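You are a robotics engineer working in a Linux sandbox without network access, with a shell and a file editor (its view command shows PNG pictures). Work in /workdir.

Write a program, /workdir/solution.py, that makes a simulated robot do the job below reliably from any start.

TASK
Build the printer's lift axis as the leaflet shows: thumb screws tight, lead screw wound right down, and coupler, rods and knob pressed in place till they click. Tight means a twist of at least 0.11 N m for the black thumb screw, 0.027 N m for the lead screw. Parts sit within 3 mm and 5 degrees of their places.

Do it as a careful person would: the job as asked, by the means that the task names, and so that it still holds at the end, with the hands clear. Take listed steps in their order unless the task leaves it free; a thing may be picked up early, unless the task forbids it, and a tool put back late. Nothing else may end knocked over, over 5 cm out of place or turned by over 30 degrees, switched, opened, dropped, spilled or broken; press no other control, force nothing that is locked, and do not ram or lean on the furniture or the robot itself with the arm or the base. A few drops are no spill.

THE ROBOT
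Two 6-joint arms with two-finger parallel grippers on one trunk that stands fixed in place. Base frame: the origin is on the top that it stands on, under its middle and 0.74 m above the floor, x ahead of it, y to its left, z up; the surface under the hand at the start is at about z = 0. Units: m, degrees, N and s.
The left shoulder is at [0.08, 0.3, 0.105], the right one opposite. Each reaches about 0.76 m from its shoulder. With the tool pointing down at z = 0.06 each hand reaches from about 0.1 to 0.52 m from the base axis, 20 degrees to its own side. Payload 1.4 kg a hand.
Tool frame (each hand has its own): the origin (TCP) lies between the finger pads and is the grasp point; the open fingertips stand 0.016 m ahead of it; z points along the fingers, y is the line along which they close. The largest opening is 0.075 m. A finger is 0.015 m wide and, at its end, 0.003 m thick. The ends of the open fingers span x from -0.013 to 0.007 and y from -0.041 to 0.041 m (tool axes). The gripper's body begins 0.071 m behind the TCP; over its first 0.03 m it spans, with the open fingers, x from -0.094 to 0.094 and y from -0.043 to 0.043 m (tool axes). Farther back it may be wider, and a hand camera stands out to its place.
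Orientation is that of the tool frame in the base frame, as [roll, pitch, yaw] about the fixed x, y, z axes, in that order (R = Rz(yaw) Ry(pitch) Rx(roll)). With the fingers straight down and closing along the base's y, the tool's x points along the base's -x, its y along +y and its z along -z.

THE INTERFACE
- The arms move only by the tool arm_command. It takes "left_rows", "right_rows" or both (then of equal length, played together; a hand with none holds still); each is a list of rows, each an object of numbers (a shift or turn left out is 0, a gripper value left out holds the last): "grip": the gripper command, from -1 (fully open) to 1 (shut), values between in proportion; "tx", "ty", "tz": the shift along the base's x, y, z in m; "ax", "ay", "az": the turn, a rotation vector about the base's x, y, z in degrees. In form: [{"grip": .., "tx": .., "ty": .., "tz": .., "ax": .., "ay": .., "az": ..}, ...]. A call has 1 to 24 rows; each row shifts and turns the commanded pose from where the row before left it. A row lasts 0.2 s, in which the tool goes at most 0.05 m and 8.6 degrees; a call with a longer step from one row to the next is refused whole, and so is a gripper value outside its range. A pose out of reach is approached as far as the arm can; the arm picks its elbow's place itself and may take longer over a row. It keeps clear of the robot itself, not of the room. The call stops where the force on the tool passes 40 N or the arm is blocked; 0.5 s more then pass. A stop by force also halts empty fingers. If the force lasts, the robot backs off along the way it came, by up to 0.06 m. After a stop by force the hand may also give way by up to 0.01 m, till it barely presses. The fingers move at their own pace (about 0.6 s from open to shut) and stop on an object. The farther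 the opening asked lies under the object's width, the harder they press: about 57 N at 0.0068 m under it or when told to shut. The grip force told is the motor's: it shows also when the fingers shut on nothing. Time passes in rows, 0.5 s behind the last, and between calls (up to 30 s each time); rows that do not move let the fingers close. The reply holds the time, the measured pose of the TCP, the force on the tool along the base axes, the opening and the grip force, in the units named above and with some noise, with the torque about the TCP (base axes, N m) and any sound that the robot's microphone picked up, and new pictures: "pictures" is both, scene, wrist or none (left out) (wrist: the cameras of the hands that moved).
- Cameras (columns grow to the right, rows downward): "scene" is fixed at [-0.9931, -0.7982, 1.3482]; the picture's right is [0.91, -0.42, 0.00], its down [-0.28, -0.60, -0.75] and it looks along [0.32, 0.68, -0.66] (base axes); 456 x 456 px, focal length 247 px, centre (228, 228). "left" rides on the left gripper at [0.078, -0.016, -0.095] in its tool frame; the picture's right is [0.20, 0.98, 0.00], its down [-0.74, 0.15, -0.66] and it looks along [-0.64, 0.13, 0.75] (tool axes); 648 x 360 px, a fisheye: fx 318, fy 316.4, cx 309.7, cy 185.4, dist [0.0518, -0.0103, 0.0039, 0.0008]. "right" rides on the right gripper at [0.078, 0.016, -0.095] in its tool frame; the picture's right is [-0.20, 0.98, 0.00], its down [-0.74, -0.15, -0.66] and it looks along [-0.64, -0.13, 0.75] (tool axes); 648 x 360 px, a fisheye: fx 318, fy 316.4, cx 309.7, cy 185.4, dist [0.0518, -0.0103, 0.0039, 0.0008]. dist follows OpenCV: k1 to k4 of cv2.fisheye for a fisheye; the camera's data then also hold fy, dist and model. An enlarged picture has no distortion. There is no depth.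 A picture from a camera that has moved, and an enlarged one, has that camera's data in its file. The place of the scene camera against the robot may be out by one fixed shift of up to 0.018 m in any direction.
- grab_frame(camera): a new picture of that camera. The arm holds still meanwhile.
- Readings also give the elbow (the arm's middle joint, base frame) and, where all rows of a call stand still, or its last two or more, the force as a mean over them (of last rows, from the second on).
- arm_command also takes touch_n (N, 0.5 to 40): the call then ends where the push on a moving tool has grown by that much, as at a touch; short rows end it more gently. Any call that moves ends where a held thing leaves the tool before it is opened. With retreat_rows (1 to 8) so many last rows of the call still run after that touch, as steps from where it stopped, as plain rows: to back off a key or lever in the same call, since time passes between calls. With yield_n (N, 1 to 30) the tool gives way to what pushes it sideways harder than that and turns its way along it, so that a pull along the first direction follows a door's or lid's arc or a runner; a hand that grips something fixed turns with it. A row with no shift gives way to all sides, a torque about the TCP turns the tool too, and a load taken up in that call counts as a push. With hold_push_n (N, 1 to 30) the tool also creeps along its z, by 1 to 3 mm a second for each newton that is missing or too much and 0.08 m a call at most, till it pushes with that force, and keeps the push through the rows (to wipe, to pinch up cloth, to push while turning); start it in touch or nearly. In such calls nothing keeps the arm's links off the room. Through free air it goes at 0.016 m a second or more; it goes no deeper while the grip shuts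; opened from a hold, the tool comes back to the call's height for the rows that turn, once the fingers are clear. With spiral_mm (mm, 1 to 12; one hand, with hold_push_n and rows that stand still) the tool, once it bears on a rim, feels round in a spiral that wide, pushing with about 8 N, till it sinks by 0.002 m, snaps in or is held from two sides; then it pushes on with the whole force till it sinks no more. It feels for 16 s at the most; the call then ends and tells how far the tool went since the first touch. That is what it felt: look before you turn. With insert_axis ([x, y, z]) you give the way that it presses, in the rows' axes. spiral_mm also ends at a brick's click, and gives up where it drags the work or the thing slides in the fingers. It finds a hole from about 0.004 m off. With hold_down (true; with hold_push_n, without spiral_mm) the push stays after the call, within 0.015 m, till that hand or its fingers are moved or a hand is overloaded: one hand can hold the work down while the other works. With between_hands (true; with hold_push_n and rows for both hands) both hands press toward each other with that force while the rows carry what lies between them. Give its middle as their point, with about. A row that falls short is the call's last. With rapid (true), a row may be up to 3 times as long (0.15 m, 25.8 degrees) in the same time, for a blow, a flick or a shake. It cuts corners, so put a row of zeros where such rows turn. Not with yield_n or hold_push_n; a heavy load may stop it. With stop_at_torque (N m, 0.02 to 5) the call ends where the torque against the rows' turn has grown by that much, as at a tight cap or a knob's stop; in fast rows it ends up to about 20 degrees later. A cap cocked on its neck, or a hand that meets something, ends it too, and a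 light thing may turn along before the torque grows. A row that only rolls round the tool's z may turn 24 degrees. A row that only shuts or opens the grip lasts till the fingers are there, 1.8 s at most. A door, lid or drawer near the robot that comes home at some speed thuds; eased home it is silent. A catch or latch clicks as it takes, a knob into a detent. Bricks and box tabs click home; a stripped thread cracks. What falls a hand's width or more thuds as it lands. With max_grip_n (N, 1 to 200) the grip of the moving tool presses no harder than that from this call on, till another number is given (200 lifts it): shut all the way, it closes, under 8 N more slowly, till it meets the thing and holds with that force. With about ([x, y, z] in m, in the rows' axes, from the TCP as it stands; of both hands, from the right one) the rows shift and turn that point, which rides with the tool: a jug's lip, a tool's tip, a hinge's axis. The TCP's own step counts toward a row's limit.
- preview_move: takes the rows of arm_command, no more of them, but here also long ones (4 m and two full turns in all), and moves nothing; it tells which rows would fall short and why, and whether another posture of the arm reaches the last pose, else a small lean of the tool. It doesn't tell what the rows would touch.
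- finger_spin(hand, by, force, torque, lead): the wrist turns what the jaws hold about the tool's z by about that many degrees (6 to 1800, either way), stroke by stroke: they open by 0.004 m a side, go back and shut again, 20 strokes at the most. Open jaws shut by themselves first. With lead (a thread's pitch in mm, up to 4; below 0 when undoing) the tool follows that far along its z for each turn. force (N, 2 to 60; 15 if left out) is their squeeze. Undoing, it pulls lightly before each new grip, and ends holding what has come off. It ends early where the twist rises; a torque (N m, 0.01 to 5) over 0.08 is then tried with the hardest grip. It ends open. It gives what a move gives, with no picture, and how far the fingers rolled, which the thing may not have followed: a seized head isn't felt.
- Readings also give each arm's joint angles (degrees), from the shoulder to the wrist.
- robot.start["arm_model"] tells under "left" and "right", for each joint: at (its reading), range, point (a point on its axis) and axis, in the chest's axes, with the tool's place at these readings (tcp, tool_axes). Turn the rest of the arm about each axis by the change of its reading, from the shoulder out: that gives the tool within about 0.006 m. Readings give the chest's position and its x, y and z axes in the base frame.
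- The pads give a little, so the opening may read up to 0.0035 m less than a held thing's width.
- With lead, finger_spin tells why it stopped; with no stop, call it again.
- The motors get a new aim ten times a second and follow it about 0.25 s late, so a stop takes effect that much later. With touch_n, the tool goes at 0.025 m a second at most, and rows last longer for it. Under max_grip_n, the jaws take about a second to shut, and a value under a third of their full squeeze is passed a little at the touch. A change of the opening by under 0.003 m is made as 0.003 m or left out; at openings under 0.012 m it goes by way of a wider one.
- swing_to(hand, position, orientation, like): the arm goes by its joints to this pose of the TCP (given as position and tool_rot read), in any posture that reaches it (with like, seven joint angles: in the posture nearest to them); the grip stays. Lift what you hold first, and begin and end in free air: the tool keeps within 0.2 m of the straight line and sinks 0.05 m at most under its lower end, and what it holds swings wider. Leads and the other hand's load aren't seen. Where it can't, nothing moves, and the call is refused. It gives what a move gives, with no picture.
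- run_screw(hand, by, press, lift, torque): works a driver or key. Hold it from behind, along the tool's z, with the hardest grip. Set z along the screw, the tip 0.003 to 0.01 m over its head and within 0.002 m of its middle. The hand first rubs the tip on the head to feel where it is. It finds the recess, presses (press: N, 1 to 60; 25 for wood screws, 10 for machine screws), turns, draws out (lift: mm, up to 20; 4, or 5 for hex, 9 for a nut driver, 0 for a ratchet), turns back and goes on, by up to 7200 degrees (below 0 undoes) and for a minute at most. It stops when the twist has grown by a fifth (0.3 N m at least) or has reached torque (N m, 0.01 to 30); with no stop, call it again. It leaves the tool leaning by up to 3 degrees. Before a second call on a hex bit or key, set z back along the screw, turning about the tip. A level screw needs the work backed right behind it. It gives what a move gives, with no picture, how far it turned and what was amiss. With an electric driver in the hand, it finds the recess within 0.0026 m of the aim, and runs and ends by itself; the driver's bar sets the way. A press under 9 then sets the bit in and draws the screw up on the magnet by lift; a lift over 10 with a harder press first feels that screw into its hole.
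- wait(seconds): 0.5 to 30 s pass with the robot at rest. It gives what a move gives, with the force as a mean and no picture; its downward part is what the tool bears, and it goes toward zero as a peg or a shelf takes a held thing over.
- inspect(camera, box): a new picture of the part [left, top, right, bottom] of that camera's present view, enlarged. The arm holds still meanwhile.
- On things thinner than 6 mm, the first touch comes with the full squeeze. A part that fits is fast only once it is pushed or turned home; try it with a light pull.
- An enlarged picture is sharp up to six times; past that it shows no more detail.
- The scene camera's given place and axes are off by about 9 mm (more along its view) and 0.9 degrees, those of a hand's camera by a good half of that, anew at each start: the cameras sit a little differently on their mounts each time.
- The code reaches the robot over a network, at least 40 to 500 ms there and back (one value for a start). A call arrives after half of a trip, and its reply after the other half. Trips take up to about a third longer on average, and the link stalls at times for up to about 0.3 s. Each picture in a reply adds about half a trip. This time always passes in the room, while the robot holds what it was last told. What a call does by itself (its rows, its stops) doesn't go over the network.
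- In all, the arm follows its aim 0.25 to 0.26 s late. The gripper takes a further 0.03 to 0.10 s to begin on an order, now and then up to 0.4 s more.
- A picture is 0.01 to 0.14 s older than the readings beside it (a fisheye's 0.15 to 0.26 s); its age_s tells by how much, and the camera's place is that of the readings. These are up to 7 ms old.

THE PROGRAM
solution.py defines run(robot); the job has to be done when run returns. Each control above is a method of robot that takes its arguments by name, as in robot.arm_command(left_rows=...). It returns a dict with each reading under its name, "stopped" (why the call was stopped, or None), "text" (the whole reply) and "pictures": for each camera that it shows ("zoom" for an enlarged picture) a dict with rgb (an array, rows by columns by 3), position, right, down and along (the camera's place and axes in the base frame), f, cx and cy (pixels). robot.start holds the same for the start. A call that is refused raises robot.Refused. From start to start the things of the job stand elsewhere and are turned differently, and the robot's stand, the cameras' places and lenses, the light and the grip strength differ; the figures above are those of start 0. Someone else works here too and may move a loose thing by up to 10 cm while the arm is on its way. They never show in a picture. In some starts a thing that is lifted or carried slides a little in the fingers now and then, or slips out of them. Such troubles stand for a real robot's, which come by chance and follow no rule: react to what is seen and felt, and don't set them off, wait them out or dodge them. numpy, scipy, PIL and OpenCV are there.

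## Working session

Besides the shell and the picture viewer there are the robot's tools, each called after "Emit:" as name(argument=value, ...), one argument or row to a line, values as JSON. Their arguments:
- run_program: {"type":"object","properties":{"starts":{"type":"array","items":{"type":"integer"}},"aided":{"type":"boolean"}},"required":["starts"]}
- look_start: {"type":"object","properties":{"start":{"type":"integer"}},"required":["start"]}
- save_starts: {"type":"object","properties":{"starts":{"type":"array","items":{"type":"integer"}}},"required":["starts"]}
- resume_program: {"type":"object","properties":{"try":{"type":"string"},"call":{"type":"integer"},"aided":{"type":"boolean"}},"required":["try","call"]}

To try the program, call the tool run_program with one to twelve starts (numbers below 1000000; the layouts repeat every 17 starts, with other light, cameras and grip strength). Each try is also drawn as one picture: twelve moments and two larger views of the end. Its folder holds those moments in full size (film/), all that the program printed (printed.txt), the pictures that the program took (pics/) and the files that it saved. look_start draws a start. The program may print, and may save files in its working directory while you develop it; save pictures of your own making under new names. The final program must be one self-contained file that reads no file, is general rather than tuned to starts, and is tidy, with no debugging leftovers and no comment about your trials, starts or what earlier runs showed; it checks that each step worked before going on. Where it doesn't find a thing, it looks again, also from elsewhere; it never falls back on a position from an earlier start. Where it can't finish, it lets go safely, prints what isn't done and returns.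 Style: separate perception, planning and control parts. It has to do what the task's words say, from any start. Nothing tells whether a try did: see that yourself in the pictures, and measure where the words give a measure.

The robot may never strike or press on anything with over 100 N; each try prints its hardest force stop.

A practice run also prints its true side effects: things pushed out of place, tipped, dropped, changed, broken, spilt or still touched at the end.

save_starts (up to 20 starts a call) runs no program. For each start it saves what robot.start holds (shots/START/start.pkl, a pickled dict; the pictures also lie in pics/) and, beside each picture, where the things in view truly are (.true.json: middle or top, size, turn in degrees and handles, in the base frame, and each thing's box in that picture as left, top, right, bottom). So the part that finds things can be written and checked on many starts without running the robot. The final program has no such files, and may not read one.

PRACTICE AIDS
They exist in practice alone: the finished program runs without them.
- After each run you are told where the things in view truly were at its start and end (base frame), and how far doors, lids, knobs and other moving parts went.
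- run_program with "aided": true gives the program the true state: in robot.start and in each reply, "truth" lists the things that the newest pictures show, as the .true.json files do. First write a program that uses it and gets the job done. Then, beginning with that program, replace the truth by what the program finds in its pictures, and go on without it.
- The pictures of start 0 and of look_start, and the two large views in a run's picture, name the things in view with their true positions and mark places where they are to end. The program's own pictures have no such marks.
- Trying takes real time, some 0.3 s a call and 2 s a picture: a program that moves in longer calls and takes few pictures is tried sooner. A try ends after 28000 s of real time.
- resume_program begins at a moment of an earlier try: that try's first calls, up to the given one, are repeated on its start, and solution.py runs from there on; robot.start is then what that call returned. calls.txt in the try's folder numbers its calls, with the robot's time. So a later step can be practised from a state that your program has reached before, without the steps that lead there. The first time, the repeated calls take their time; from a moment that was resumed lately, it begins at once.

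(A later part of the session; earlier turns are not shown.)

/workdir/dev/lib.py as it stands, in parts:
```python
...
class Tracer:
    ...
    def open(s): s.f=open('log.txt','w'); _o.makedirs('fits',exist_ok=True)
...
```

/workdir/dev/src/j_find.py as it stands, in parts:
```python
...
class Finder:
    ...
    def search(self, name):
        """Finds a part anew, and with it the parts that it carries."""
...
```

View /tmp/a.png

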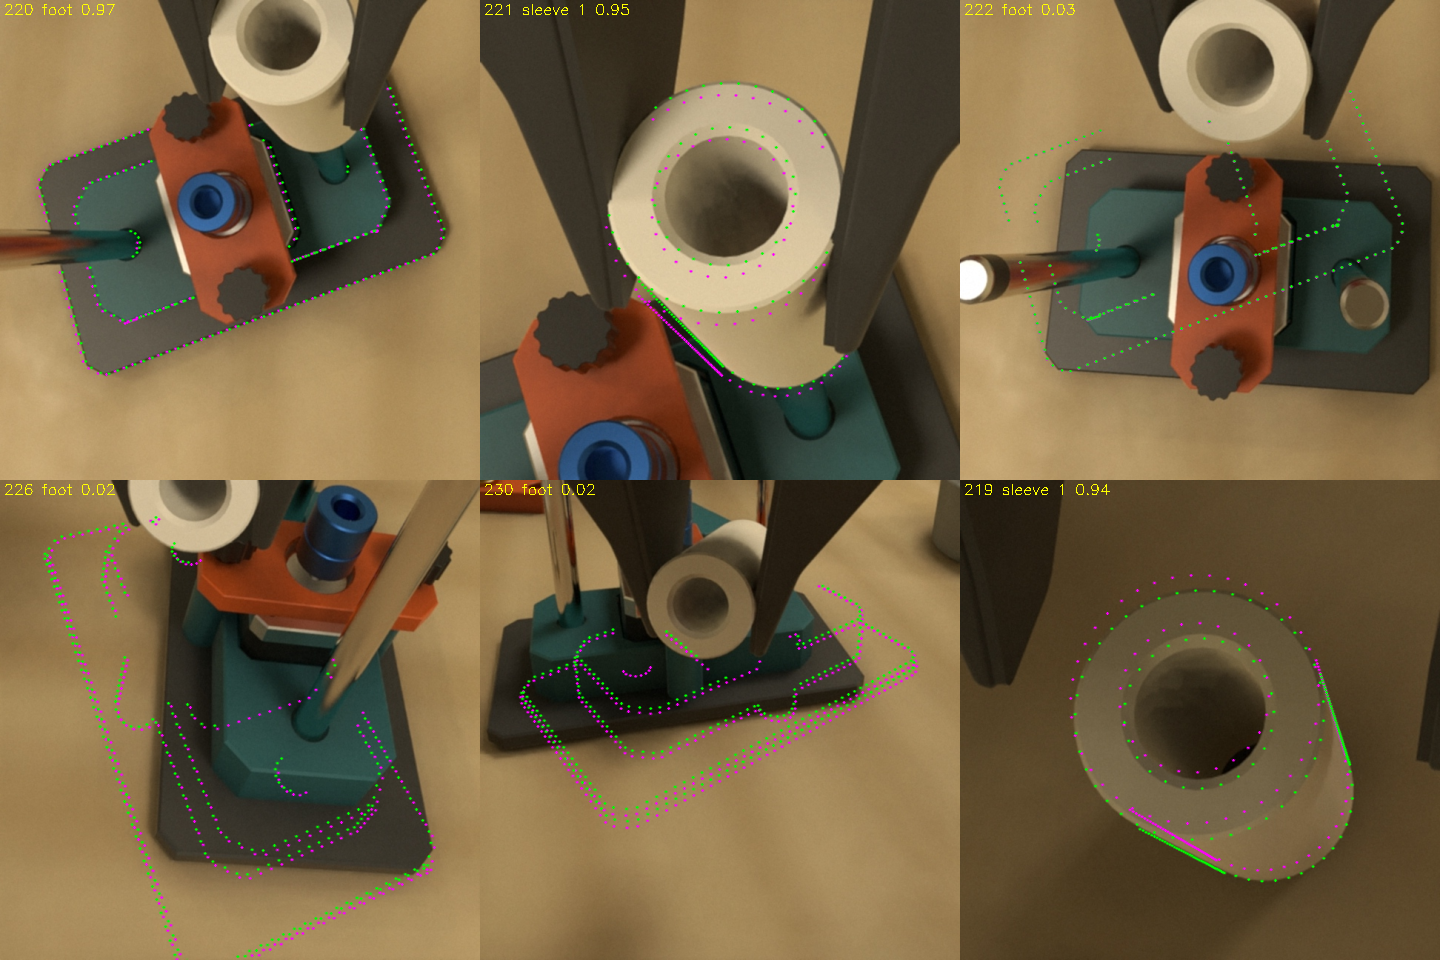

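```bash
cd /workdir/dev; python3 - <<'E'
import re,glob,collections
import numpy as np
acc=collections.defaultdict(list);rej=collections.defaultdict(list)
for f in sorted(glob.glob('/workdir/runs/0[56]*/log.txt')):
    L=[l for l in open(f) if ' enter name' in l or ' lowered' in l or 'MISHAP' in l]
    for i,l in enumerate(L):
        m=re.search(r'enter name=(.*) attempt=(\d+) push=(\S+) past=(\S+) F=\[(.*)\]',l)
        if not m: continue
        n=m.group(1).rstrip(' 12');p=float(m.group(4));nxt=L[i+1] if i+1<len(L) else ''
        if p>=3:
            acc[n].append(p)
            if p<4.6: print(f.split('/')[-2],l.strip()[:100],'->',nxt.split(']',1)[1].strip()[:80])
        else: rej[n].append(p)
for n in acc: print(n,len(acc[n]),np.percentile(acc[n],[0,5,25,50,100]).round(1),'rej',len(rej[n]),np.percentile(rej[n] or [0],[0,25,50,75,95,100]).round(1))
E
```

```text
054_start15 [1116 1930] enter name=lead screw attempt=0 push=0.0 past=4.1863 F=[1.5 1.8 0.2] -> lowered name=lead screw height=31.1381 floor=32.0 F=[0.4 0.  1. ] lat=[-0.4  0.4
054_start15 [1418 2420] enter name=top block attempt=0 push=0.0 past=4.5427 F=[-0.2  0.2  0.2] -> lowered name=top block height=-0.1125 floor=0.0 F=[-0.1  1.1  2.5] lat=[-0.3 -0.
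055_start12 [135 265] enter name=motor attempt=0 push=0.0 past=4.5226 F=[ 1.1 -0.3 -3. ] -> lowered name=motor height=2.1766 floor=0.0 F=[-0.3 -1.   1.4] lat=[-0.2  1. ]
055_start12 [347 647] enter name=screw 2 attempt=1 push=0.0 past=4.579 F=[ 0.3 -0.2  1. ] -> lowered name=screw 2 height=5.7593 floor=5.3 F=[ 0.9 -0.1  1.7] lat=[-0.4 -0.3]
055_start12 [1126 2150] enter name=top block attempt=7 push=0.0 past=3.301 F=[ 0.7  1.8 -0.6] -> lowered name=top block height=1.9245 floor=0.0 F=[ 0.8 -0.5  4. ] lat=[0.2 0.7]
055_start9 [1212 1984] enter name=lead screw attempt=3 push=0.0 past=3.9253 F=[1.6 0.  2.4] -> lowered name=lead screw height=33.3806 floor=32.0 F=[ 0.8 -0.4  3.7] lat=[2.7 0.
055_start9 [1351 2248] enter name=top block attempt=0 push=0.0 past=3.6063 F=[0.5 0.6 1. ] -> lowered name=top block height=1.4049 floor=0.0 F=[0.9 0.5 1.9] lat=[ 0.3 -0.2]
056_start17 [186 318] enter name=motor attempt=0 push=0.0 past=4.2525 F=[ 0.3 -0.9 -1.9] -> lowered name=motor height=0.4242 floor=0.0 F=[-1.4  0.1  1.1] lat=[-0.6 -0.7]
056_start17 [878 1524] enter name=sleeve 1 attempt=0 push=0.0 past=4.1812 F=[ 0.5 -0.9  0.6] -> lowered name=sleeve 1 height=0.2049 floor=0.0 F=[-0.4  0.9  2.8] lat=[-0.8  0.2]
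056_start17 [1005 1712] enter name=bushing 1 attempt=0 push=0.0 past=3.975 F=[-0.2 -0.4  1. ] -> lowered name=bushing 1 height=14.9429 floor=15.0 F=[-0.6  1.   2.8] lat=[0.1 0.3
056_start17 [1325 2206] enter name=top block attempt=0 push=0.0 past=4.0293 F=[0.4 1.7 1.4] -> lowered name=top block height=0.5062 floor=0.0 F=[0.6 1.2 1.5] lat=[-0.3 -0.1]
056_start40 [676 1163] enter name=coupler attempt=1 push=0.0 past=3.6902 F=[ 0.1  2.  -0.1] -> lowered name=coupler height=1.0145 floor=2.0 F=[-0.7 -0.3  1.9] lat=[0.2 1.6]
056_start40 [868 1415] enter name=sleeve 2 attempt=1 push=0.0 past=4.2873 F=[-0.8  1.4  0.5] -> lowered name=sleeve 2 height=28.8273 floor=24.0 F=[-0.3 -1.3  2.5] lat=[0.9 1.3]
056_start40 [1467 2251] enter name=top block attempt=0 push=0.0 past=4.4589 F=[ 0.5 -1.3  0. ] -> lowered name=top block height=-0.6682 floor=0.0 F=[ 0.7 -2.3  0.6] lat=[-0.2  0.
056_start47 [267 416] enter name=strap attempt=1 push=0.0 past=3.7605 F=[1.9 0.1 1.1] -> enter name=strap attempt=0 push=0.0 past=1.5175 F=[ 0.8 -1.   4.2]
056_start59 [193 314] enter name=strap attempt=0 push=0.0 past=3.4622 F=[ 0.  -0.2  0.9] -> enter name=strap attempt=0 push=0.0 past=1.8453 F=[-0.2  0.3  4.4]
056_start59 [321 520] enter name=screw 2 attempt=0 push=0.0 past=3.1951 F=[-0.2  0.   1. ] -> lowered name=screw 2 height=6.1212 floor=5.3 F=[-0.7  1.1  1.8] lat=[-1.4  0.4]
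060_start120 [665 1317] enter name=rod 2 attempt=0 push=0.0 past=3.5472 F=[ 0.2  0.8 -0.6] -> lowered name=rod 2 height=2.1602 floor=2.0 F=[ 0.4 -0.9  2.3] lat=[0.3 0.3]
060_start120 [1180 2206] enter name=top block attempt=0 push=0.0 past=4.116 F=[1.1 1.  0. ] -> enter name=top block attempt=0 push=0.0 past=-0.6098 F=[-0.3  1.3  4.3]
060_start121 [221 405] enter name=screw 1 attempt=0 push=0.0 past=4.596 F=[-0.1  0.8  0.2] -> lowered name=screw 1 height=5.2818 floor=5.3 F=[ 0.9 -0.1  2.2] lat=[ 0.9 -0.3]
060_start121 [283 517] enter name=screw 2 attempt=0 push=0.0 past=4.4118 F=[ 0.4 -0.7  1.5] -> lowered name=screw 2 height=6.8127 floor=5.3 F=[0.1 0.1 1.2] lat=[0.8 0.1]
060_start121 [703 1319] enter name=rod 1 attempt=0 push=0.0 past=4.3604 F=[ 0.2  0.3 -0.5] -> lowered name=rod 1 height=1.6436 floor=2.0 F=[1.1 1.2 1.3] lat=[ 0.3 -0.2]
060_start121 [927 1630] enter name=bushing 2 attempt=1 push=0.0 past=4.334 F=[-0.1  0.2  0.8] -> lowered name=bushing 2 height=14.6753 floor=15.0 F=[0.6 1.8 0. ] lat=[-0.2  0.5]
060_start122 [150 243] enter name=motor attempt=1 push=0.0 past=4.2703 F=[-0.1  0.3 -1.5] -> lowered name=motor height=0.2131 floor=0.0 F=[-0.7  1.8 -1. ] lat=[-0.2  0.3]
060_start123 [828 1617] enter name=sleeve 1 attempt=0 push=0.0 past=3.4755 F=[ 0.9 -0.9  0.2] -> lowered name=sleeve 1 height=1.6701 floor=0.0 F=[-0.1  1.3  2.8] lat=[-0.2 -1.6]
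060_start124 [921 1595] enter name=bushing 2 attempt=0 push=0.0 past=3.9305 F=[0.6 1.3 2.1] -> lowered name=bushing 2 height=14.7792 floor=15.0 F=[0.  0.9 0. ] lat=[0.4 0.2]
060_start124 [1103 1908] enter name=top block attempt=0 push=0.0 past=3.5662 F=[-0.4  0.  -1.1] -> lowered name=top block height=0.3982 floor=0.0 F=[0.3 0.  0.4] lat=[-0.2 -0.1]
060_start125 [155 273] enter name=motor attempt=0 push=0.0 past=4.1959 F=[ 0.5 -2.2 -2.1] -> lowered name=motor height=0.191 floor=0.0 F=[-0.9 -2.7  0.8] lat=[-0.3 -0.4]
060_start125 [801 1355] enter name=sleeve 2 attempt=0 push=0.0 past=4.0087 F=[0.3 0.  0. ] -> lowered name=sleeve 2 height=25.2388 floor=24.0 F=[0.1 1.6 0.4] lat=[-0.2  0.5]
060_start125 [998 1628] enter name=lead screw attempt=0 push=0.0 past=4.4047 F=[1.2 0.5 0.9] -> lowered name=lead screw height=32.0027 floor=32.0 F=[0.4 0.2 2.4] lat=[0.1 1.7]
060_start126 [908 1529] enter name=bushing 1 attempt=0 push=0.0 past=4.3391 F=[-0.2  0.7  0.5] -> lowered name=bushing 1 height=14.4318 floor=15.0 F=[ 0.2 -0.1  1.3] lat=[ 0.8 -0
060_start126 [937 1566] enter name=bushing 2 attempt=0 push=0.0 past=3.8267 F=[0.8 0.9 1.4] -> lowered name=bushing 2 height=14.7338 floor=15.0 F=[ 0.1 -0.4  0.1] lat=[0.1 0.1
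060_start126 [1152 1907] enter name=top block attempt=0 push=0.0 past=3.68 F=[-0.3 -1.2  0.1] -> lowered name=top block height=0.8469 floor=0.0 F=[-0.2  0.3  2.3] lat=[ 0.6 -0.2
060_start127 [769 1275] enter name=rod 2 attempt=0 push=0.0 past=4.4706 F=[0.5 0.8 0.2] -> lowered name=rod 2 height=2.8254 floor=2.0 F=[ 0.4  1.1 -1.5] lat=[-0.3 -0.5]
062_start120 [1127 2137] enter name=top block attempt=0 push=0.0 past=4.038 F=[ 0.  -1.2  0.8] -> enter name=top block attempt=0 push=0.0 past=4.1252 F=[ 0.4 -1.4  1.3]
062_start120 [1139 2152] enter name=top block attempt=0 push=0.0 past=4.1252 F=[ 0.4 -1.4  1.3] -> lowered name=top block height=0.4978 floor=0.0 F=[ 0.2 -2.5  3.9] lat=[ 0.4 -2. 
063_start128 [755 1441] enter name=rod 2 attempt=0 push=0.0 past=4.1687 F=[ 0.3 -0.3 -0.8] -> lowered name=rod 2 height=1.8292 floor=2.0 F=[-0.3  0.7 -0.7] lat=[-0.  -0.5]
063_start128 [794 1526] enter name=sleeve 1 attempt=0 push=0.0 past=3.7166 F=[0.8 0.7 0.2] -> lowered name=sleeve 1 height=7.443 floor=5.0 F=[-0.1  0.6  0.1] lat=[-0.8  0.7]
063_start128 [826 1585] enter name=sleeve 2 attempt=0 push=0.0 past=3.8437 F=[-0.1  0.7  1.6] -> lowered name=sleeve 2 height=0.0728 floor=0.0 F=[-1.   0.4  3.8] lat=[ 0.5 -0.3]
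063_start129 [820 1527] enter name=sleeve 1 attempt=0 push=0.0 past=3.9904 F=[0.5 0.4 0.8] -> lowered name=sleeve 1 height=0.491 floor=0.0 F=[0.3 1.1 1.5] lat=[0.6 0.3]
063_start129 [1202 2142] enter name=top block attempt=7 push=0.0 past=3.6021 F=[1.5 0.5 0.8] -> lowered name=top block height=1.5586 floor=0.0 F=[0.3 1.9 2.6] lat=[-1.2 -0.6]
063_start129 [1235 2192] enter name=knob attempt=0 push=0.0 past=4.2185 F=[0.3 0.  1.5] -> lowered name=knob height=1.5254 floor=2.0 F=[1.4 0.2 1.4] lat=[-0.7  0.4]
063_start130 [183 290] enter name=motor attempt=1 push=0.0 past=3.7074 F=[-0.6  0.6 -1.6] -> lowered name=motor height=1.0212 floor=0.0 F=[ 0.3 -0.6 -2.5] lat=[0.2 0.3]
063_start130 [662 1133] enter name=coupler attempt=0 push=0.0 past=4.3811 F=[ 0.7 -0.1  1. ] -> lowered name=coupler height=1.0068 floor=2.0 F=[-0.4 -0.3  0.9] lat=[-0.6  0.9]
063_start130 [837 1362] enter name=sleeve 2 attempt=0 push=0.0 past=4.3363 F=[0.2 0.7 0.5] -> lowered name=sleeve 2 height=-0.5372 floor=0.0 F=[-3.9  1.   3.5] lat=[ 0.5 -0.2
063_start131 [149 275] enter name=motor attempt=0 push=0.0 past=3.8989 F=[-0.1  0.6 -1.5] -> lowered name=motor height=0.2634 floor=0.0 F=[0.5 0.4 1. ] lat=[0.5 0.1]
063_start132 [170 308] enter name=motor attempt=0 push=0.0 past=4.4841 F=[ 0.9  0.8 -1.6] -> lowered name=motor height=1.4068 floor=0.0 F=[ 0.8 -0.1  0.9] lat=[ 0.4 -0.5]
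063_start132 [768 1467] enter name=rod 1 attempt=1 push=0.0 past=3.9315 F=[1.7 1.4 0. ] -> lowered name=rod 1 height=1.4071 floor=2.0 F=[ 0.2  0.2 -1.1] lat=[ 0.  -0.1]
063_start132 [1080 1933] enter name=bushing 2 attempt=2 push=0.0 past=3.6538 F=[-0.2  0.7  0.2] -> lowered name=bushing 2 height=12.2946 floor=15.0 F=[0.  1.  0.7] lat=[ 0.9 -0.7]
063_start132 [1141 2006] enter name=lead screw attempt=1 push=0.0 past=3.7759 F=[0.9 0.4 0.5] -> lowered name=lead screw height=37.7053 floor=32.0 F=[0.6 0.2 3.4] lat=[2.  3.7]
063_start132 [1229 2148] enter name=lead screw attempt=0 push=0.0 past=3.3695 F=[-0.7  0.6  0.4] -> lowered name=lead screw height=32.4154 floor=32.0 F=[ 0.  -0.3  1. ] lat=[0.6 0.
063_start133 [869 1501] enter name=sleeve 2 attempt=0 push=0.0 past=4.3252 F=[0.2 0.2 1.1] -> lowered name=sleeve 2 height=26.2345 floor=24.0 F=[-0.4  0.7  2.5] lat=[-0.2 -0.
063_start133 [1252 2123] enter name=top block attempt=0 push=0.0 past=3.6184 F=[ 0.3  0.9 -0.6] -> enter name=top block attempt=0 push=0.0 past=3.3291 F=[ 0.  -0.4  0.3]
063_start133 [1256 2128] enter name=top block attempt=0 push=0.0 past=3.3291 F=[ 0.  -0.4  0.3] -> lowered name=top block height=0.8535 floor=0.0 F=[ 0.5 -0.2  0.2] lat=[0.3 0.7]
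063_start133 [1317 2221] enter name=knob attempt=0 push=0.0 past=3.269 F=[0.5 1.2 0.6] -> lowered name=knob height=2.3881 floor=2.0 F=[1.2 0.2 0.2] lat=[ 0.3 -0.6]
063_start134 [303 460] enter name=motor attempt=0 push=0.0 past=3.8387 F=[ 0.3  0.5 -1.8] -> lowered name=motor height=-0.2769 floor=0.0 F=[-0.7  0.2 -2.6] lat=[-0.1  0.6]
063_start134 [442 632] enter name=screw 1 attempt=0 push=0.0 past=4.2764 F=[0.1 0.3 0.5] -> lowered name=screw 1 height=7.9062 floor=5.3 F=[-0.6  1.4  2.3] lat=[ 0.6 -2.6]
063_start134 [1007 1592] enter name=rod 2 attempt=0 push=0.0 past=3.9898 F=[0.6 1.3 0.4] -> lowered name=rod 2 height=1.6959 floor=2.0 F=[0.  0.3 2.9] lat=[-0.6  0. ]
063_start135 [774 1250] enter name=sleeve 1 attempt=0 push=0.0 past=3.1031 F=[-0.2 -1.   1.1] -> MISHAP Setback the sleeve 1 is not in the fingers as it was ['fit', 'put', 'lowe
063_start136 [1102 2010] enter name=lead screw attempt=0 push=0.0 past=3.2612 F=[0.3 1.4 2.2] -> lowered name=lead screw height=34.1119 floor=32.0 F=[0.5 1.6 3.1] lat=[0.1 0.2]
rod 46 [3.5 4.  5.1 5.4 9.5] rej 28 [-0.7 -0.3 -0.2 -0.   0.3  0.9]
sleeve 45 [ 3.1  3.7  4.7  5.3 14.4] rej 21 [-1.   0.3  0.6  1.8  2.6  2.8]
carriage 21 [ 5.4  5.5  5.7  6.2 16.4] rej 0 [0. 0. 0. 0. 0. 0.]
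bushing 42 [ 3.7  3.9  5.4  5.8 13.8] rej 8 [-0.9  0.8  1.4  2.   2.8  3. ]
lead screw 21 [3.3 3.4 4.4 5.6 6.6] rej 41 [-8.2 -4.6 -1.1  1.3  1.9  3. ]
top block 50 [ 3.3  3.6  4.6  5.7 12.5] rej 142 [-3.  -0.8 -0.5 -0.1  2.   2.9]
knob 21 [3.3 4.2 5.3 5.9 9.5] rej 4 [1.3 2.  2.5 2.8 2.9 2.9]
motor 27 [3.7 3.9 4.5 5.2 6.9] rej 17 [-0.5 -0.1  0.   1.4  1.7  2. ]
strap 27 [3.5 4.1 5.2 5.6 7.3] rej 30 [-0.1  1.6  1.9  2.1  2.4  2.5]
screw 53 [3.2 4.5 5.4 6.1 8.3] rej 34 [-1.  -0.3  0.3  0.9  1.4  1.5]
coupler 24 [3.7 4.4 5.3 6.2 9.1] rej 34 [-1.2  1.   1.4  1.9  2.7  2.9]
```

```bash
cd /workdir/dev; awk '/STEP fit the carriage/{f=1} f' ../runs/063_start134/log.txt | cut -c1-190 | head -24; grep -n "carriage" ../runs/063_start134/log.txt | cut -c1-160| head; grep COMPARE ../runs/063_start134/log.txt | cut -c1-700
```

```text
[1084 1694] STEP fit the carriage cpu 127 rss 501 foot [0.188, -0.082] -113 | sleeve 1 [0, -1, 0]/0 | sleeve 2 [-1, 0, 0]/0
[1100 1725] MISHAP Missing the carriage is not where it was ['fit', 'fetch']
[1106 1732] fit#392 right carriage sup 0.01 n 216 surprise 1.6 BAD [-1.9  0.2 -0.1  0.   0.   0.3]
[1107 1732] hunt name=carriage merit=0.8245 change=[ 6.4  5.3 -0.  -0.2  0.2  0.4]
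[1107 1732] fit#393 right carriage sup 0.88 n 235 surprise 1.0  [ 0.  -0.   0.  -0.1  0.1  0.1]
[1120 1754] MISHAP Missing the carriage is not where it was ['fit', 'fetch']
[1125 1761] fit#394 right carriage sup 0.94 n 222 surprise 0.8  [ 0.2 -0.1  0.1 -0.1  0.1 -0. ]
[1138 1782] MISHAP Missing the carriage is not where it was ['fit', 'fetch']
[1143 1788] fit#395 right carriage sup 0.95 n 221 surprise 0.9  [-0.  -0.4  0.  -0.1  0.1 -0.2]
[1157 1814] MISHAP Missing the carriage is not where it was ['fit', 'fetch']
[1164 1824] fit#396 right carriage sup 0.69 n 257 surprise 2.6  [-2.1 -1.   0.6  0.   0.1  0. ]
[1180 1854] MISHAP Missing the carriage is not where it was ['fit', 'fetch']
[1186 1862] fit#397 right carriage sup 0.74 n 257 surprise 1.3  [ 0.1  0.6  0.3  0.  -0.1  0.2]
[1200 1890] MISHAP Missing the carriage is not where it was ['fit', 'fetch']
[1206 1897] fit#398 right carriage sup 0.80 n 257 surprise 1.1  [ 0.1  0.1  0.3 -0.  -0.1 -0. ]
[1221 1926] MISHAP Missing the carriage is not where it was ['fit', 'fetch']
[1227 1934] fit#399 right carriage sup 0.80 n 257 surprise 1.2  [ 0.5 -0.7  0.2 -0.  -0.1  0.1]
[1241 1962] MISHAP Missing the carriage is not where it was ['fit', 'fetch']
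[1247 1969] fit#400 right carriage sup 0.79 n 257 surprise 1.2  [-0.4 -0.2  0.3 -0.  -0.  -0. ]
[1261 1997] MISHAP Missing the carriage is not where it was ['fit', 'fetch']
[1267 2005] fit#401 right carriage sup 0.80 n 257 surprise 1.0  [ 0.3  0.3  0.2 -0.  -0.1  0. ]
[1282 2035] MISHAP Missing the carriage is not where it was ['fit', 'fetch']
[1289 2046] fit#402 right carriage sup 0.79 n 257 surprise 1.3  [-0.1 -0.9  0.3 -0.  -0.  -0. ]
[1303 2073] MISHAP Missing the carriage is not where it was ['fit', 'fetch']
84:[148 256] identify name=carriage merits=[(0.84, 0, 1), (0.82, 0, -179), (0.03, 0, 19), (0.01, 0, 129)]
85:[148 256] fit#53 right carriage sup 0.90 n 249 surprise 2.4  [ 7.4  5.7 -0.4 -0.2  0.3 -0. ]
86:[148 256] roll name=carriage way=None took=[]
88:[148 256] COMPARE foot [3, -6, 1] 0/0 | carriage [0, -2, 0] 0/0 | top block [5, -9, 0] 0/0 | strap [5, -7, 0] 0/0 | motor [1, -1, 0] 0/0 | knob [7, -8, 0] 0/
610:[1084 1694] STEP fit the carriage cpu 127 rss 501 foot [0.188, -0.082] -113 | sleeve 1 [0, -1, 0]/0 | sleeve 2 [-1, 0, 0]/0
611:[1100 1725] MISHAP Missing the carriage is not where it was ['fit', 'fetch']
612:[1106 1732] fit#392 right carriage sup 0.01 n 216 surprise 1.6 BAD [-1.9  0.2 -0.1  0.   0.   0.3]
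613:[1107 1732] hunt name=carriage merit=0.8245 change=[ 6.4  5.3 -0.  -0.2  0.2  0.4]
614:[1107 1732] fit#393 right carriage sup 0.88 n 235 surprise 1.0  [ 0.  -0.   0.  -0.1  0.1  0.1]
615:[1120 1754] MISHAP Missing the carriage is not where it was ['fit', 'fetch']
[148 256] COMPARE foot [3, -6, 1] 0/0 | carriage [0, -2, 0] 0/0 | top block [5, -9, 0] 0/0 | strap [5, -7, 0] 0/0 | motor [1, -1, 0] 0/0 | knob [7, -8, 0] 0/0 | coupler [5, -6, 0] 90/90 | bushing 1 [6, -7, 0] 0/0 | bushing 2 [-4, -3, 0] 0/0 | sleeve 1 [4, -5, 0] 0/0 | sleeve 2 [5, -1, 0] 0/0 | rod 1 [-3, -4, 0] 0/0 | rod 2 [-2, -3, 0] 0/0 | lead screw [-2, -3, -1] 1/0 | screw 1 [-5, -4, -1] 91/90 | screw 2 [-11, -7, -1] 90/90 ABSENT []
```

```bash
cd /workdir/dev; cat src/g_tgrasp.py
```

```text
class Hold:
    """A way to pinch a part: its width there, the heights and sideways places of the pinch (best first),
    how much wider the fingers open to take it and the way they leave it by, in the tool's axes; all in mm.

    The pads may be skewed against the part's axis (by 90 degrees they pinch it endwise) and turned about it,
    and those on a round part that lies may slant against the level."""

    TILTS = np.array([0, 10, 20, 26, 32, 38, 44, 50, 55, 60, 70, 80, 90, 105, 120, 135, 142, 150, 165])

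    def __init__(self, width, heights, places=(0,), spare=13, way_out=(0, 0, -45), skews=(0,), turns=(0,), slants=(0,)):
        self.width, self.heights, self.places = width * MM, np.array(heights) * MM, np.array(places) * MM
        self.spare, self.way_out, self.slants = spare * MM, np.array(way_out) * MM, slants
        options = list(itertools.product(enumerate(self.heights), self.places, skews, turns,
                                         np.union1d(self.TILTS, -self.TILTS), np.array([0, 2, 3.5, 5]) * MM))
        self.tools = np.array([shift(place, 0, height) @ turn(Z, turned) @ turn(X, skew_) @ turn(Y, -tilt) @ DOWN
                               @ shift(*-PINCH - depth * Z) for (_, height), place, skew_, turned, tilt, depth in options])
        self.costs = np.array([0.25 * rank + 40 * abs(place) + abs(skew_ - skews[0]) / 60 + 300 * depth
                               for (rank, _), place, skew_, *_, depth in options])
        self.shallow = np.array([depth > 0 for *_, depth in options])

    def narrow(self):
        return Hold(self.width / MM, self.heights / MM, self.places / MM, 6, self.way_out / MM, slants=SLANTS)

    def backed(self, poses, share=1.0):
        return poses @ shift(*share * self.way_out)

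    def grasps(self, name, pose=np.eye(4)):
        """Tool poses in a part's frame that come at it from above, and their costs; a fallen part may be pinched less deep."""
        steep = ((pose @ spins_of(name, pose))[:, 2, :3] @ self.tools[:, :3, 2].T).min(0) < -np.cos(np.radians(48))
        chosen = steep & (~self.shallow | (lean_of(pose) > 45))
        return self.tools[chosen], self.costs[chosen]


SIDEWAYS, SLANTS = (-30, 0, -10), (0, 14, -14, 26, -26)
HOLDS = {
    'foot': Hold(54, (21,), (36, -36, 42, -42)),
    'motor': Hold(42, (30, 32.5)),
    'strap': Hold(34, (8.6, 9.4, 10.4), (0, 18, -18)),
    'screw': Hold(17, (27,)),
    'coupler': Hold(19, (15, 18)),
    'rod': Hold(10, (108, 116, 100, 125, 135), way_out=SIDEWAYS),
    'sleeve': Hold(20, (48, 54, 40, 30, 20, 12)),
    'carriage': Hold(34, (9.2, 10), (0, 22, -22, 40, -40)),
    'bushing': Hold(21, (20.5,)),
    'lead screw': Hold(8, (85, 95, 105, 75, 65), way_out=SIDEWAYS),
    'top block': Hold(34, (9.5, 11), (0, 22, -22)),
    'knob': Hold(26, (9.5, 11)),
}
SHANK_HOLD = Hold(4.8, (8, 5), (0, 2, -2), 11, skews=(0, 18, -18), slants=SLANTS)
SHAFT_HOLD = Hold(5, (53,), spare=15, turns=range(0, 90, 10))
WEIGHTS = {'foot': 2.0, 'motor': 2.7, 'rod': 1.0, 'carriage': 0.5, 'lead screw': 0.5, 'top block': 0.5}
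SLIDES = [shift(*PINCH - 0.003 * Z) @ turn(Y, angle) @ shift(*-PINCH) for angle in (5, -5)]
SPARE_TO_LEAVE, HOVER = 0.008, 0.016
# The least gap to other things and the least degrees to a joint's limit: as a rule, and where nothing else serves.
MARGINS = ((0.0008, 1.5), (-0.001, 0.0), (-0.002, -1.5))


def hold_of(name):
    return HOLDS[kind_of(name)]


def holds_for(name, pose):
    """The usual hold of a part, then those for one that lies close to something."""
    length = bounds(shape_of(name))[1][2] / MM
    holds = [hold_of(name), hold_of(name).narrow()]
    if 75 < lean_of(pose) < 105 and length < 62:
        holds.append(Hold(length, (length / 2,), spare=9, skews=(90,)))
    if kind_of(name) == 'screw' and lean_of(pose) > 75:
        holds.append(SHANK_HOLD)
    elif is_upside_down(name, pose):
        holds.insert(0, Hold(2 * shape_of(name)[0].circle[2] / MM, (6, 4)))
    return holds + [SHAFT_HOLD] * (name == 'motor' and lean_of(pose) < 20)


def squared(grasp):
    """A skewed grasp as it is once the closing pads have turned the part square to them."""
    skew_, pinch = np.degrees(np.arcsin(np.clip(grasp[2, 1], -1, 1))), shift(*apply(grasp, PINCH))
    return pinch @ turn(np.cross(Z, grasp[:3, 1]), skew_) @ inverse(pinch) @ grasp if 1 < abs(skew_) < 45 else grasp


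def spins_of(name, pose, slants=(0,)):
    """The turns about its axis under which a part at this pose looks the same and can be pinched level or at these slants."""
    count, firsts = symmetry_of(name) or 24, [0.0]
    if is_lying(pose):
        count, firsts = 2, firsts if symmetry_of(name) else heading(pose[2, :2]) + np.array(slants)
    return np.array([turn(Z, first + 360 * k / count) for first in firsts for k in range(count)])


class Seat:
    """Where a part is to go and how it gets there; heights are in mm above that place.

    At each entry the part meets something narrow, at its rest it stops by its own weight, and it may
    be let go by as much as its fall above that. The guides are the parts that it is fitted to."""

    def __init__(self, pose, entries=(), guides=(), rest=0, fall=0, push=0, thread=None, parent='foot'):
        self.pose, self.parent, self.guides, self.push, self.thread = pose, parent, guides, push, thread
        self.entries, self.rest, self.fall = np.array(entries) * MM, rest * MM, fall * MM
        self.top = max(self.entries, default=0.0)

    def falls(self):
        return [fall for fall in np.array([0, 5, 10, 16, 24, 34, 46]) * MM if fall <= self.fall]


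class Thread:
    """A thread's pitch in mm, how it is held and squeezed (N) for winding, and the twist (N m) that ends a stroke.

    The fingers follow the sinking screw over its last so many mm."""

    def __init__(self, pitch, hold, squeeze, twist=None, follow=0):
        self.pitch, self.hold, self.squeeze, self.twist, self.follow = pitch * MM, hold, squeeze, twist, follow * MM


class Move:
    """A planned way to take a part: by which hand, under which spin of the part, and where it will be left."""

    def __init__(self, cost, hand, hold, grasp, spin, seat):
        self.cost, self.hand, self.hold, self.grasp, self.spin, self.seat = cost, hand, hold, grasp, spin, seat


def cheapest(moves):
    return min((move for move in moves if move and move.cost < np.inf), key=lambda move: move.cost, default=None)


def station_costs(full, bare, hold, poses, rises, push, least_gap, least_slack):
    """For tool poses at which a part is taken or left: how poor each is; inf where it can't be done.

    The open hand must be able to back off, the hand with the part to stand so much higher, and the
    motors to aim far enough for the push. With a rise of 0 the part is known to fit into the hand."""
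    stops = [(full, hold.backed(poses, share)) for share in (0, 0.33, 1) if share or 0 not in rises]
    stops += [(bare, moved(poses, rise * Z)) for rise in rises]
    cost = (np.degrees(np.arccos(np.clip(-poses[:, 2, 2], -1, 1))) / 32) ** 2
    alive = np.flatnonzero(np.all([full.slack(full.belief.solve(full.hand, stop)) > least_slack for _, stop in stops], 0))
    if push and len(alive):
        q = full.belief.solve(full.hand, poses[alive])
        ahead = yielding(full.hand, q, push)
        cost[alive] += 0.4 * np.maximum(0, 2 - full.slack(q + ahead)) + (push / strongest_push(full.hand, q)) ** 2
    for space, stop in stops:
        q, gap = space.postures(stop[alive], least_slack)
        good = gap >= least_gap
        alive, q, gap = alive[good], q[good], gap[good]
        cost[alive] += 0.6 * np.exp(-gap / 0.003) + 0.5 * np.exp(-space.slack(q) / 4) + 0.1 * (q[:, 4] / 40) ** 2 + space.ill_luck(q)
    result = np.full(len(poses), np.inf)
    result[alive] = cost[alive]
    return result


class Planner:
    """Chooses hands, grasps, viewpoints and spots on the table."""

    def __init__(self, link, belief):
        self.link, self.belief, self.clutter, self.margins = link, belief, list(UNSEEN), MARGINS[0]

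    def boldly(self, plan, *arguments):
        """Makes a plan with ever smaller margins till there is one; None if there is none."""
        try:
            for self.margins in MARGINS:
                result = plan(*arguments)
                if result is not None:
                    break
            return result
        finally:
            self.margins = MARGINS[0]

    def blocks(self, without=None):
        return self.clutter + self.belief.blocks(without)

    def body(self, hand, postures=()):
        q = np.vstack([self.belief.true_joints(hand), *postures])
        return body_balls(self.belief, hand, q, self.link.opening(hand))

    def space(self, hand, others_postures=(), opening=None):
        """The room as it is now, and with the other arm also at these postures."""
        held, cargo = self.belief.held_by(hand), None
        if held:
            cargo = part_balls(held)
            cargo[:, :3] = apply(self.belief.local[held], cargo[:, :3])
        return Space(self.belief, hand, self.blocks(held), opening or self.link.opening(hand), cargo,
                     self.body(OTHER[hand], others_postures))

    def stations(self, hand, name, pose, hold, grasps, rises, spare, push=0):
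        """For each grasp: the cost of taking or leaving a part at a pose, and the best spin for it."""
        spins, blocks, opening = spins_of(name, pose, hold.slants), self.blocks(name), hold.width + spare
        full = Space(self.belief, hand, blocks + blocks_of(name, pose), opening)
        poses = (pose @ spins @ grasps[:, None]).reshape(-1, 4, 4)
        cost = station_costs(full, Space(self.belief, hand, blocks, opening), hold, poses, rises, push, *self.margins)
        cost = cost.reshape(-1, len(spins))
        return cost.min(1), spins[cost.argmin(1)]

    def lift_for(self, name):
        """How far a part is raised to be free of what it stands in."""
        if self.belief.parent[name] == 'foot':
            return SEATS[name].top + HOVER - self.misfit(name)[0][2]
        return 0.032 if name in RACKED else 0.02

    def misfit(self, name):
        """How far a part on the foot lies from its seat, and by what angle it is turned from it."""
        T = inverse(SEATS[name].pose) @ self.belief.local[name]
        turned = wrap(yaw_of(T), 360 / symmetry_of(name)) if symmetry_of(name) else 0.0
        return apply(T, middle_of(name)) - middle_of(name), float(np.hypot(lean_of(T), turned))

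    def taking(self, hand, name, pose, hold, grasps):
        return self.stations(hand, name, pose, hold, grasps, [self.lift_for(name)], hold.spare)

    def leaving(self, hand, name, seat, hold, grasps):
        """For each grasp: the cost of bringing a part to its seat, its spin there and the height it is let go at."""
        cost, spins = np.full(len(grasps), np.inf), np.tile(np.eye(4), (len(grasps), 1, 1))
        heights = np.zeros(len(grasps))
        for fall in seat.falls():
            open_ = np.flatnonzero(cost > 90 * fall + 1)
            if len(open_):
                height = (0.0 if seat.push else seat.rest) + fall
                rises = np.linspace(0, seat.top + HOVER - height, 2 + int(seat.top / 0.04))
                pose = moved(self.belief.pose(seat.parent) @ seat.pose, height * Z)
                new, spin = self.stations(hand, name, pose, hold, grasps[open_], rises, SPARE_TO_LEAVE, seat.push / 2)
                better = new + 90 * fall < cost[open_]
                chosen = open_[better]
                cost[chosen], spins[chosen], heights[chosen] = new[better] + 90 * fall, spin[better], height
        return cost, spins, heights

    def delivery(self, hand, name, seat, hold):
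        """For a held part: the cost of bringing it to a seat, its spin there and the height it is let go at; or None."""
        (cost,), (spin,), (height,) = self.leaving(hand, name, seat, hold, inverse(self.belief.local[name])[None])
        return (cost, spin, height) if cost < np.inf else None

    def respin(self, name, move):
        """The spin under which a move's grasp takes a part as it lies now, or None."""
        (cost,), (spin,) = self.taking(move.hand, name, self.belief.pose(name), move.hold, move.grasp[None])
        return spin if cost < np.inf else None

    def jostling(self, name, before, after):
        """How deep a part that turns from one pose to another would swing into its neighbours."""
        balls = part_balls(name)
        then, now = gaps(np.array([apply(pose, balls[:, :3]) for pose in (before, after)]), balls[:, 3], self.blocks(name))
        return max(0.0, (np.minimum(then, 0.002) - now).max())

    def takes(self, name, pose, hold):
        """The ways to take a part from a pose: for each hand that can, the best grasps with their spins and costs."""
        (grasps, costs), found = hold.grasps(name, pose), []
        for hand in HANDS if len(grasps) else ():
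            take, spins = self.taking(hand, name, pose, hold, grasps)
            for i in np.flatnonzero(np.isfinite(take) & (np.abs(grasps[:, 2, 1]) > 0.1)):
                take[i] += 1500 * self.jostling(name, pose, pose @ spins[i] @ grasps[i] @ inverse(squared(grasps[i])))
            best = np.argsort(costs + take)[:min(160, np.isfinite(take).sum())]
            if len(best):
                found.append((hand, hold, grasps[best], spins[best], (costs + take)[best]))
        return found

    def direct(self, name, takes, seat):
        """The best of some ways to take a part by which it comes to a seat in one hand, also if it slides a little; or None."""
        moves = []
        for hand, hold, grasps, spins, costs in takes:
            held = np.array([squared(grasp) for grasp in grasps])
            total = costs + self.leaving(hand, name, seat, hold, held)[0]
            best = np.flatnonzero(total < total.min() + 1.2)
            for slide in SLIDES if seat.parent == 'foot' and len(best) > 1 else ():
                total[best] += 0.6 * np.isinf(self.leaving(hand, name, seat, hold, held[best] @ slide)[0])
            moves.append(Move(total.min(), hand, hold, grasps[total.argmin()], spins[total.argmin()], seat))
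        return cheapest(moves)

    def pressing(self, name, seat):
        """The best way to pinch a part that rests on its seat, so as to push it home; or None."""
        hold, moves = hold_of(name), []
        grasps, costs = hold.grasps(name)
        for hand in HANDS:
            cost, spins = self.stations(hand, name, self.belief.pose(name), hold, grasps, [], SPARE_TO_LEAVE, 2 * seat.push)
            best = (cost + costs).argmin()
            moves.append(Move(cost[best] + costs[best], hand, hold, grasps[best], spins[best], seat))
        return cheapest(moves)

    def free_spots(self, name, reach):
        """A few spots on the table with so much room for a part, near it and in good reach."""
        grid = np.array(list(itertools.product(np.arange(0.1, 0.46, 0.015), np.arange(-0.48, 0.48, 0.015), [0.008])))
        room = np.min([block.distance(grid) for block in self.blocks(name) + TRUNK], 0)
        spare = room - reach
        wishes = [self.belief.pose(name)[:2, 3], (0.28, 0.0), (0.38, 0.0), (0.32, 0.2), (0.32, -0.2), (0.2, 0.1), (0.2, -0.1)]
        cost = cdist(wishes, grid[:, :2]) + 4 * np.maximum(0, 0.035 - spare) + (spare < 0.008)
        return grid[np.unique(cost.argmin(1)), :2]

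    def rests(self, name):
        """Steady poses for a part on free spots of the table; one that is upside down is left to tip onto its side."""
        rests = [rest for rest in resting_poses(name)
                 if lean_of(rest) < 120 and abs(rest[2, 1]) < 0.5 and heart_of(name)[2] * rest[2, 2] < 2 * hold_of(name).width]
        if name in BARS and lean_of(self.belief.pose(name)) > 70:
            rests.append(stood_on_end(name))
        if is_upside_down(name, self.belief.pose(name)):
            rests = [laid_down(name, turn(Y, 108))]
        return self.laid_out(name, rests, reach_of(name))

    def laid_out(self, name, rests, reach):
        return [on_table(*spot, yaw) @ rest for spot, rest in itertools.product(self.free_spots(name, reach), rests)
                for yaw in yaws_of(name, rest, 45 if is_lying(rest) else 30)]

    def relay(self, name, takes):
        """The best move to a spot on the table from which a part can be brought on to its seat, or None."""
        moves = []
        for via in self.rests(name) if takes else ():
            first = self.direct(name, takes, Seat(via, parent='base'))
            if first and 0.5 * first.cost + 2 < min([np.inf] + [move.cost for move in moves]):
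                onward = self.direct(name, self.takes(name, via, hold_of(name)), SEATS[name])
                first.cost = 0.5 * first.cost + 2 + (onward.cost if onward else 20 + lean_of(via) / 20)
                moves.append(first)
        return cheapest(moves)

    def holes_for(self, name):
        """A part's hole in the stand, as a list of seats."""
        if name not in RACKED or 'stand' not in self.belief.local:
            return []
        return [Seat(RACKED[name], [(top_of('stand')[2] - RACKED[name][2, 3]) / MM], fall=5, parent='stand')]

    def hole_under(self, name):
        """The seat in whose hole a held part already stands, or None."""
        for seat in (SEATS[name], *self.holes_for(name)):
            T = inverse(seat.pose) @ self.belief.relative(seat.parent, name)[0]
            depth = seat.top - T[2, 3]
            if 0.003 < depth < seat.top - seat.rest + 0.006 and norm(T[:2, 3]) < 0.001 + 0.25 * depth and lean_of(T) < 8:
                return seat
        return None

    def refuge(self, hand, name, hold):
        """The best place to set a held part down: on the table, in its hole of the stand, or else on end; or None."""
        seats = [Seat(pose, parent='base', fall=16) for pose in self.rests(name)] + self.holes_for(name)
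        on_end = [Seat(pose, parent='base') for pose in self.laid_out(name, [stood_on_end(name)], 0.03) if is_long(name) or name in BARS]
        ways = [(self.delivery(hand, name, seat, hold), seat) for seat in seats + on_end]
        options = [(way[0] + 6 * (seat in on_end), seat) for way, seat in ways if way]
        return min(options, key=lambda option: option[0], default=(0, None))[1]

    def strain(self, foot):
        """The cost of the hardest part to fit with the foot at a pose; round parts can be fitted from any side."""
        before, worst = self.belief.snapshot(), 0.0
        self.belief.local['foot'] = foot
        for name, seat in SEATS.items():
            if symmetry_of(name) and worst < np.inf:
                grasps, costs = hold_of(name).grasps(name)
                worst = max(worst, min((costs + self.leaving(hand, name, seat, hold_of(name), grasps)[0]).min() for hand in HANDS))
            self.belief.put(name, 'foot', seat.pose, spread(1, 1))
        self.belief.go_back(before)
        return worst

    def foot_site(self):
        """A pose a little way off at which the foot serves better than where it stands, or None."""
        foot, balls = self.belief.pose('foot'), part_balls('foot')
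        best = (min(self.strain(foot), 99) - 1.5, None)
        ways = [(0, 0)] + [0.03 * np.array([np.cos(a), np.sin(a)]) for a in np.radians(np.arange(0, 360, 60))]
        for way, angle in itertools.product(ways, (0, 22, -22)) if best[0] > 4 else ():
            site = moved(foot, np.r_[way, 0.0]) @ turn(Z, angle)
            if gaps(apply(site, balls[:, :3] * [1, 1, 0]) + 0.01 * Z, 0.0, self.blocks('foot') + TRUNK).min() > 0.0095:
                best = min(best, (self.strain(site) + 10 * norm(way) + abs(angle) / 100, site), key=lambda option: option[0])
        return best[1]

    def transfer(self, name):
        """The next move that brings a part toward its seat, or None. Clutter mapped right at the part may be the part itself."""
        pose = self.belief.pose(name)
        for radius in (0.0, 0.016, 0.024, 0.034):
            if radius:
                self.clutter[0].carve(apply(pose, heart_of(name)), radius)
            for hold in holds_for(name, pose):
                takes = self.takes(name, pose, hold)
                move = self.direct(name, takes, SEATS[name]) if hold.width == hold_of(name).width else None
                if move is None or move.cost > 9:
                    move = cheapest([move, self.relay(name, takes)])
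                if move:
                    return move
        return None

    def handier(self, name):
        """The next move for a part, which first changes names with its twin if that is easier to take."""
        move, twin = self.transfer(name), name.replace('1', '2')
        if twin != name and self.belief.parent[name] == self.belief.parent.get(twin) == 'base' and (not move or move.cost > 6):
            self.belief.swap(name, twin)
            other = self.transfer(name)
            if other and (not move or other.cost < move.cost - 1):
                return other
            self.belief.swap(name, twin)
        return move

    def removal(self, name):
        """A move that brings a part to the first free spot that serves well, or None."""
        pose, moves = self.belief.pose(name), []
        for hold in holds_for(name, pose):
            takes = self.takes(name, pose, hold)
            for via in self.rests(name) if takes else ():
                moves.append(self.direct(name, takes, Seat(via, parent='base')))
                if moves[-1] and moves[-1].cost < min(costs.min() for *_, costs in takes) + 3.5:
                    break
            if any(moves):
                break
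        return cheapest(moves)

    def neighbours(self, name, pose):
        """The loose parts that lie close to a part at some pose, the nearest first."""
        heart = apply(pose, heart_of(name))[None]
        loose = [other for other in SEATS if other != name and self.belief.parent.get(other) == 'base']
        away = {other: min(block.distance(heart)[0] for block in blocks_of(other, self.belief.pose(other))) for other in loose}
        return [other for other in sorted(loose, key=away.get) if away[other] < reach_of(name) + 0.02]

    def clearing(self, name):
        """A loose part that lies close to another and a move that sets it aside, or None."""
        moves = ((other, self.removal(other)) for other in self.neighbours(name, self.belief.pose(name)))
        return next(((other, move) for other, move in moves if move), None)

    def lookouts(self, hand, target, distances, elevations, others_postures=(), berth=0.022, tried=(), along=None):
        """Postures from which a hand's camera sees a point, best along some line, and how poor each is."""
        space, mount = self.space(hand, others_postures), self.belief.local[camera_of(hand)]
        for rolls, asides in (((-22, 0, 22), (0,)), ((-50, 0, 50), (-32, 32))):
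            poses = viewing_poses(mount, target, distances, elevations, rolls, asides)
            q, gap = space.postures(poses, 3)
            if (gap > berth).sum() > 8:
                break
        q, eye = q[gap > berth], (poses[gap > berth] @ mount)[:, :3, 3]
        distance = np.linalg.norm(eye - target, axis=1)
        sight = target + unit(eye - target)[:, None] * np.array([12, 18, 25, 33, 42, 52, 64, 78, 94, 112, 135])[:, None] * MM
        hidden = (gaps(sight, 0.002, space.blocks) < 0).any(1)
        shaded = (cdist(sight[:, 3:].reshape(-1, 3), space.other[0]) < space.other[1] + 0.012).any(1).reshape(-1, 8).any(1)
        cost = 2.0 * hidden + 3.0 * shaded + 2.5 * (SIDE[hand] * q[:, 0] < -100) + 6 * distance + space.ill_luck(q)
        cost += np.linalg.norm((q - self.belief.true_joints(hand)) * JOINT_SWEEP, axis=1)
        if along is not None:
            aligned = np.abs(unit(eye - target) @ along)
            q, eye, cost = q[aligned > 0.33], eye[aligned > 0.33], (cost + 5 * (1 - aligned))[aligned > 0.33]
        for place in tried:
            cost += 3 * np.exp(-(np.linalg.norm(unit(eye - target) - unit(place - target), axis=1) / 0.5) ** 2)
        return q, cost

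    def strokes(self, name, seat):
        """The hand, grasp and tool headings that wind a screw farthest in one stroke, and the heading to come by; or None."""
        hold, best = seat.thread.hold, (0.0, None)
        axis = frame(origin=(self.belief.pose(seat.parent) @ seat.pose)[:3, 3])
        grasps, costs = hold.grasps(name)
        angles = np.arange(0, -360, -10.0)
        poses = axis @ np.array([turn(Z, angle) for angle in angles]) @ grasps[:, None]
        raised = moved(poses, seat.thread.follow * Z)
        for hand in HANDS:
            space = Space(self.belief, hand, self.blocks(name), hold.width + hold.spare)
            q, gap = space.postures(poses, 4)
            free = (gap > 0.0012) & (space.postures(raised, 4)[1] > 0.0012)
            doors = np.all([space.postures(hold.backed(raised, share), 2)[1] > 0.0012 for share in (0.33, 0.67, 1)], 0)
            onward = free & np.roll(free, -1, 1) & (np.abs(np.roll(q, -1, 1) - q).max(2) < 25)
            for grasp, cost, row, door, postures in zip(grasps, costs, onward, doors, q):
                lengths = [np.r_[np.roll(row, -first), False].argmin() for first in range(len(row))]
                first = int(np.argmax(lengths))
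                steps = np.arange(lengths[first] + 1)
                ways_in = steps[np.roll(door, -first)[steps]]
                cost += 5 * space.ill_luck(np.roll(postures, -first, 0)[steps]).max()
                merit = lengths[first] / (1 + 0.1 * cost + (180 - lean_of(grasp)) / 100)
                if lengths[first] > 2 and len(ways_in) and merit > best[0]:
                    headings = angles[first] - 10 * steps
                    best = (merit, (hand, grasp, headings, headings[ways_in[len(ways_in) // 3]]))
        return best[1]
```

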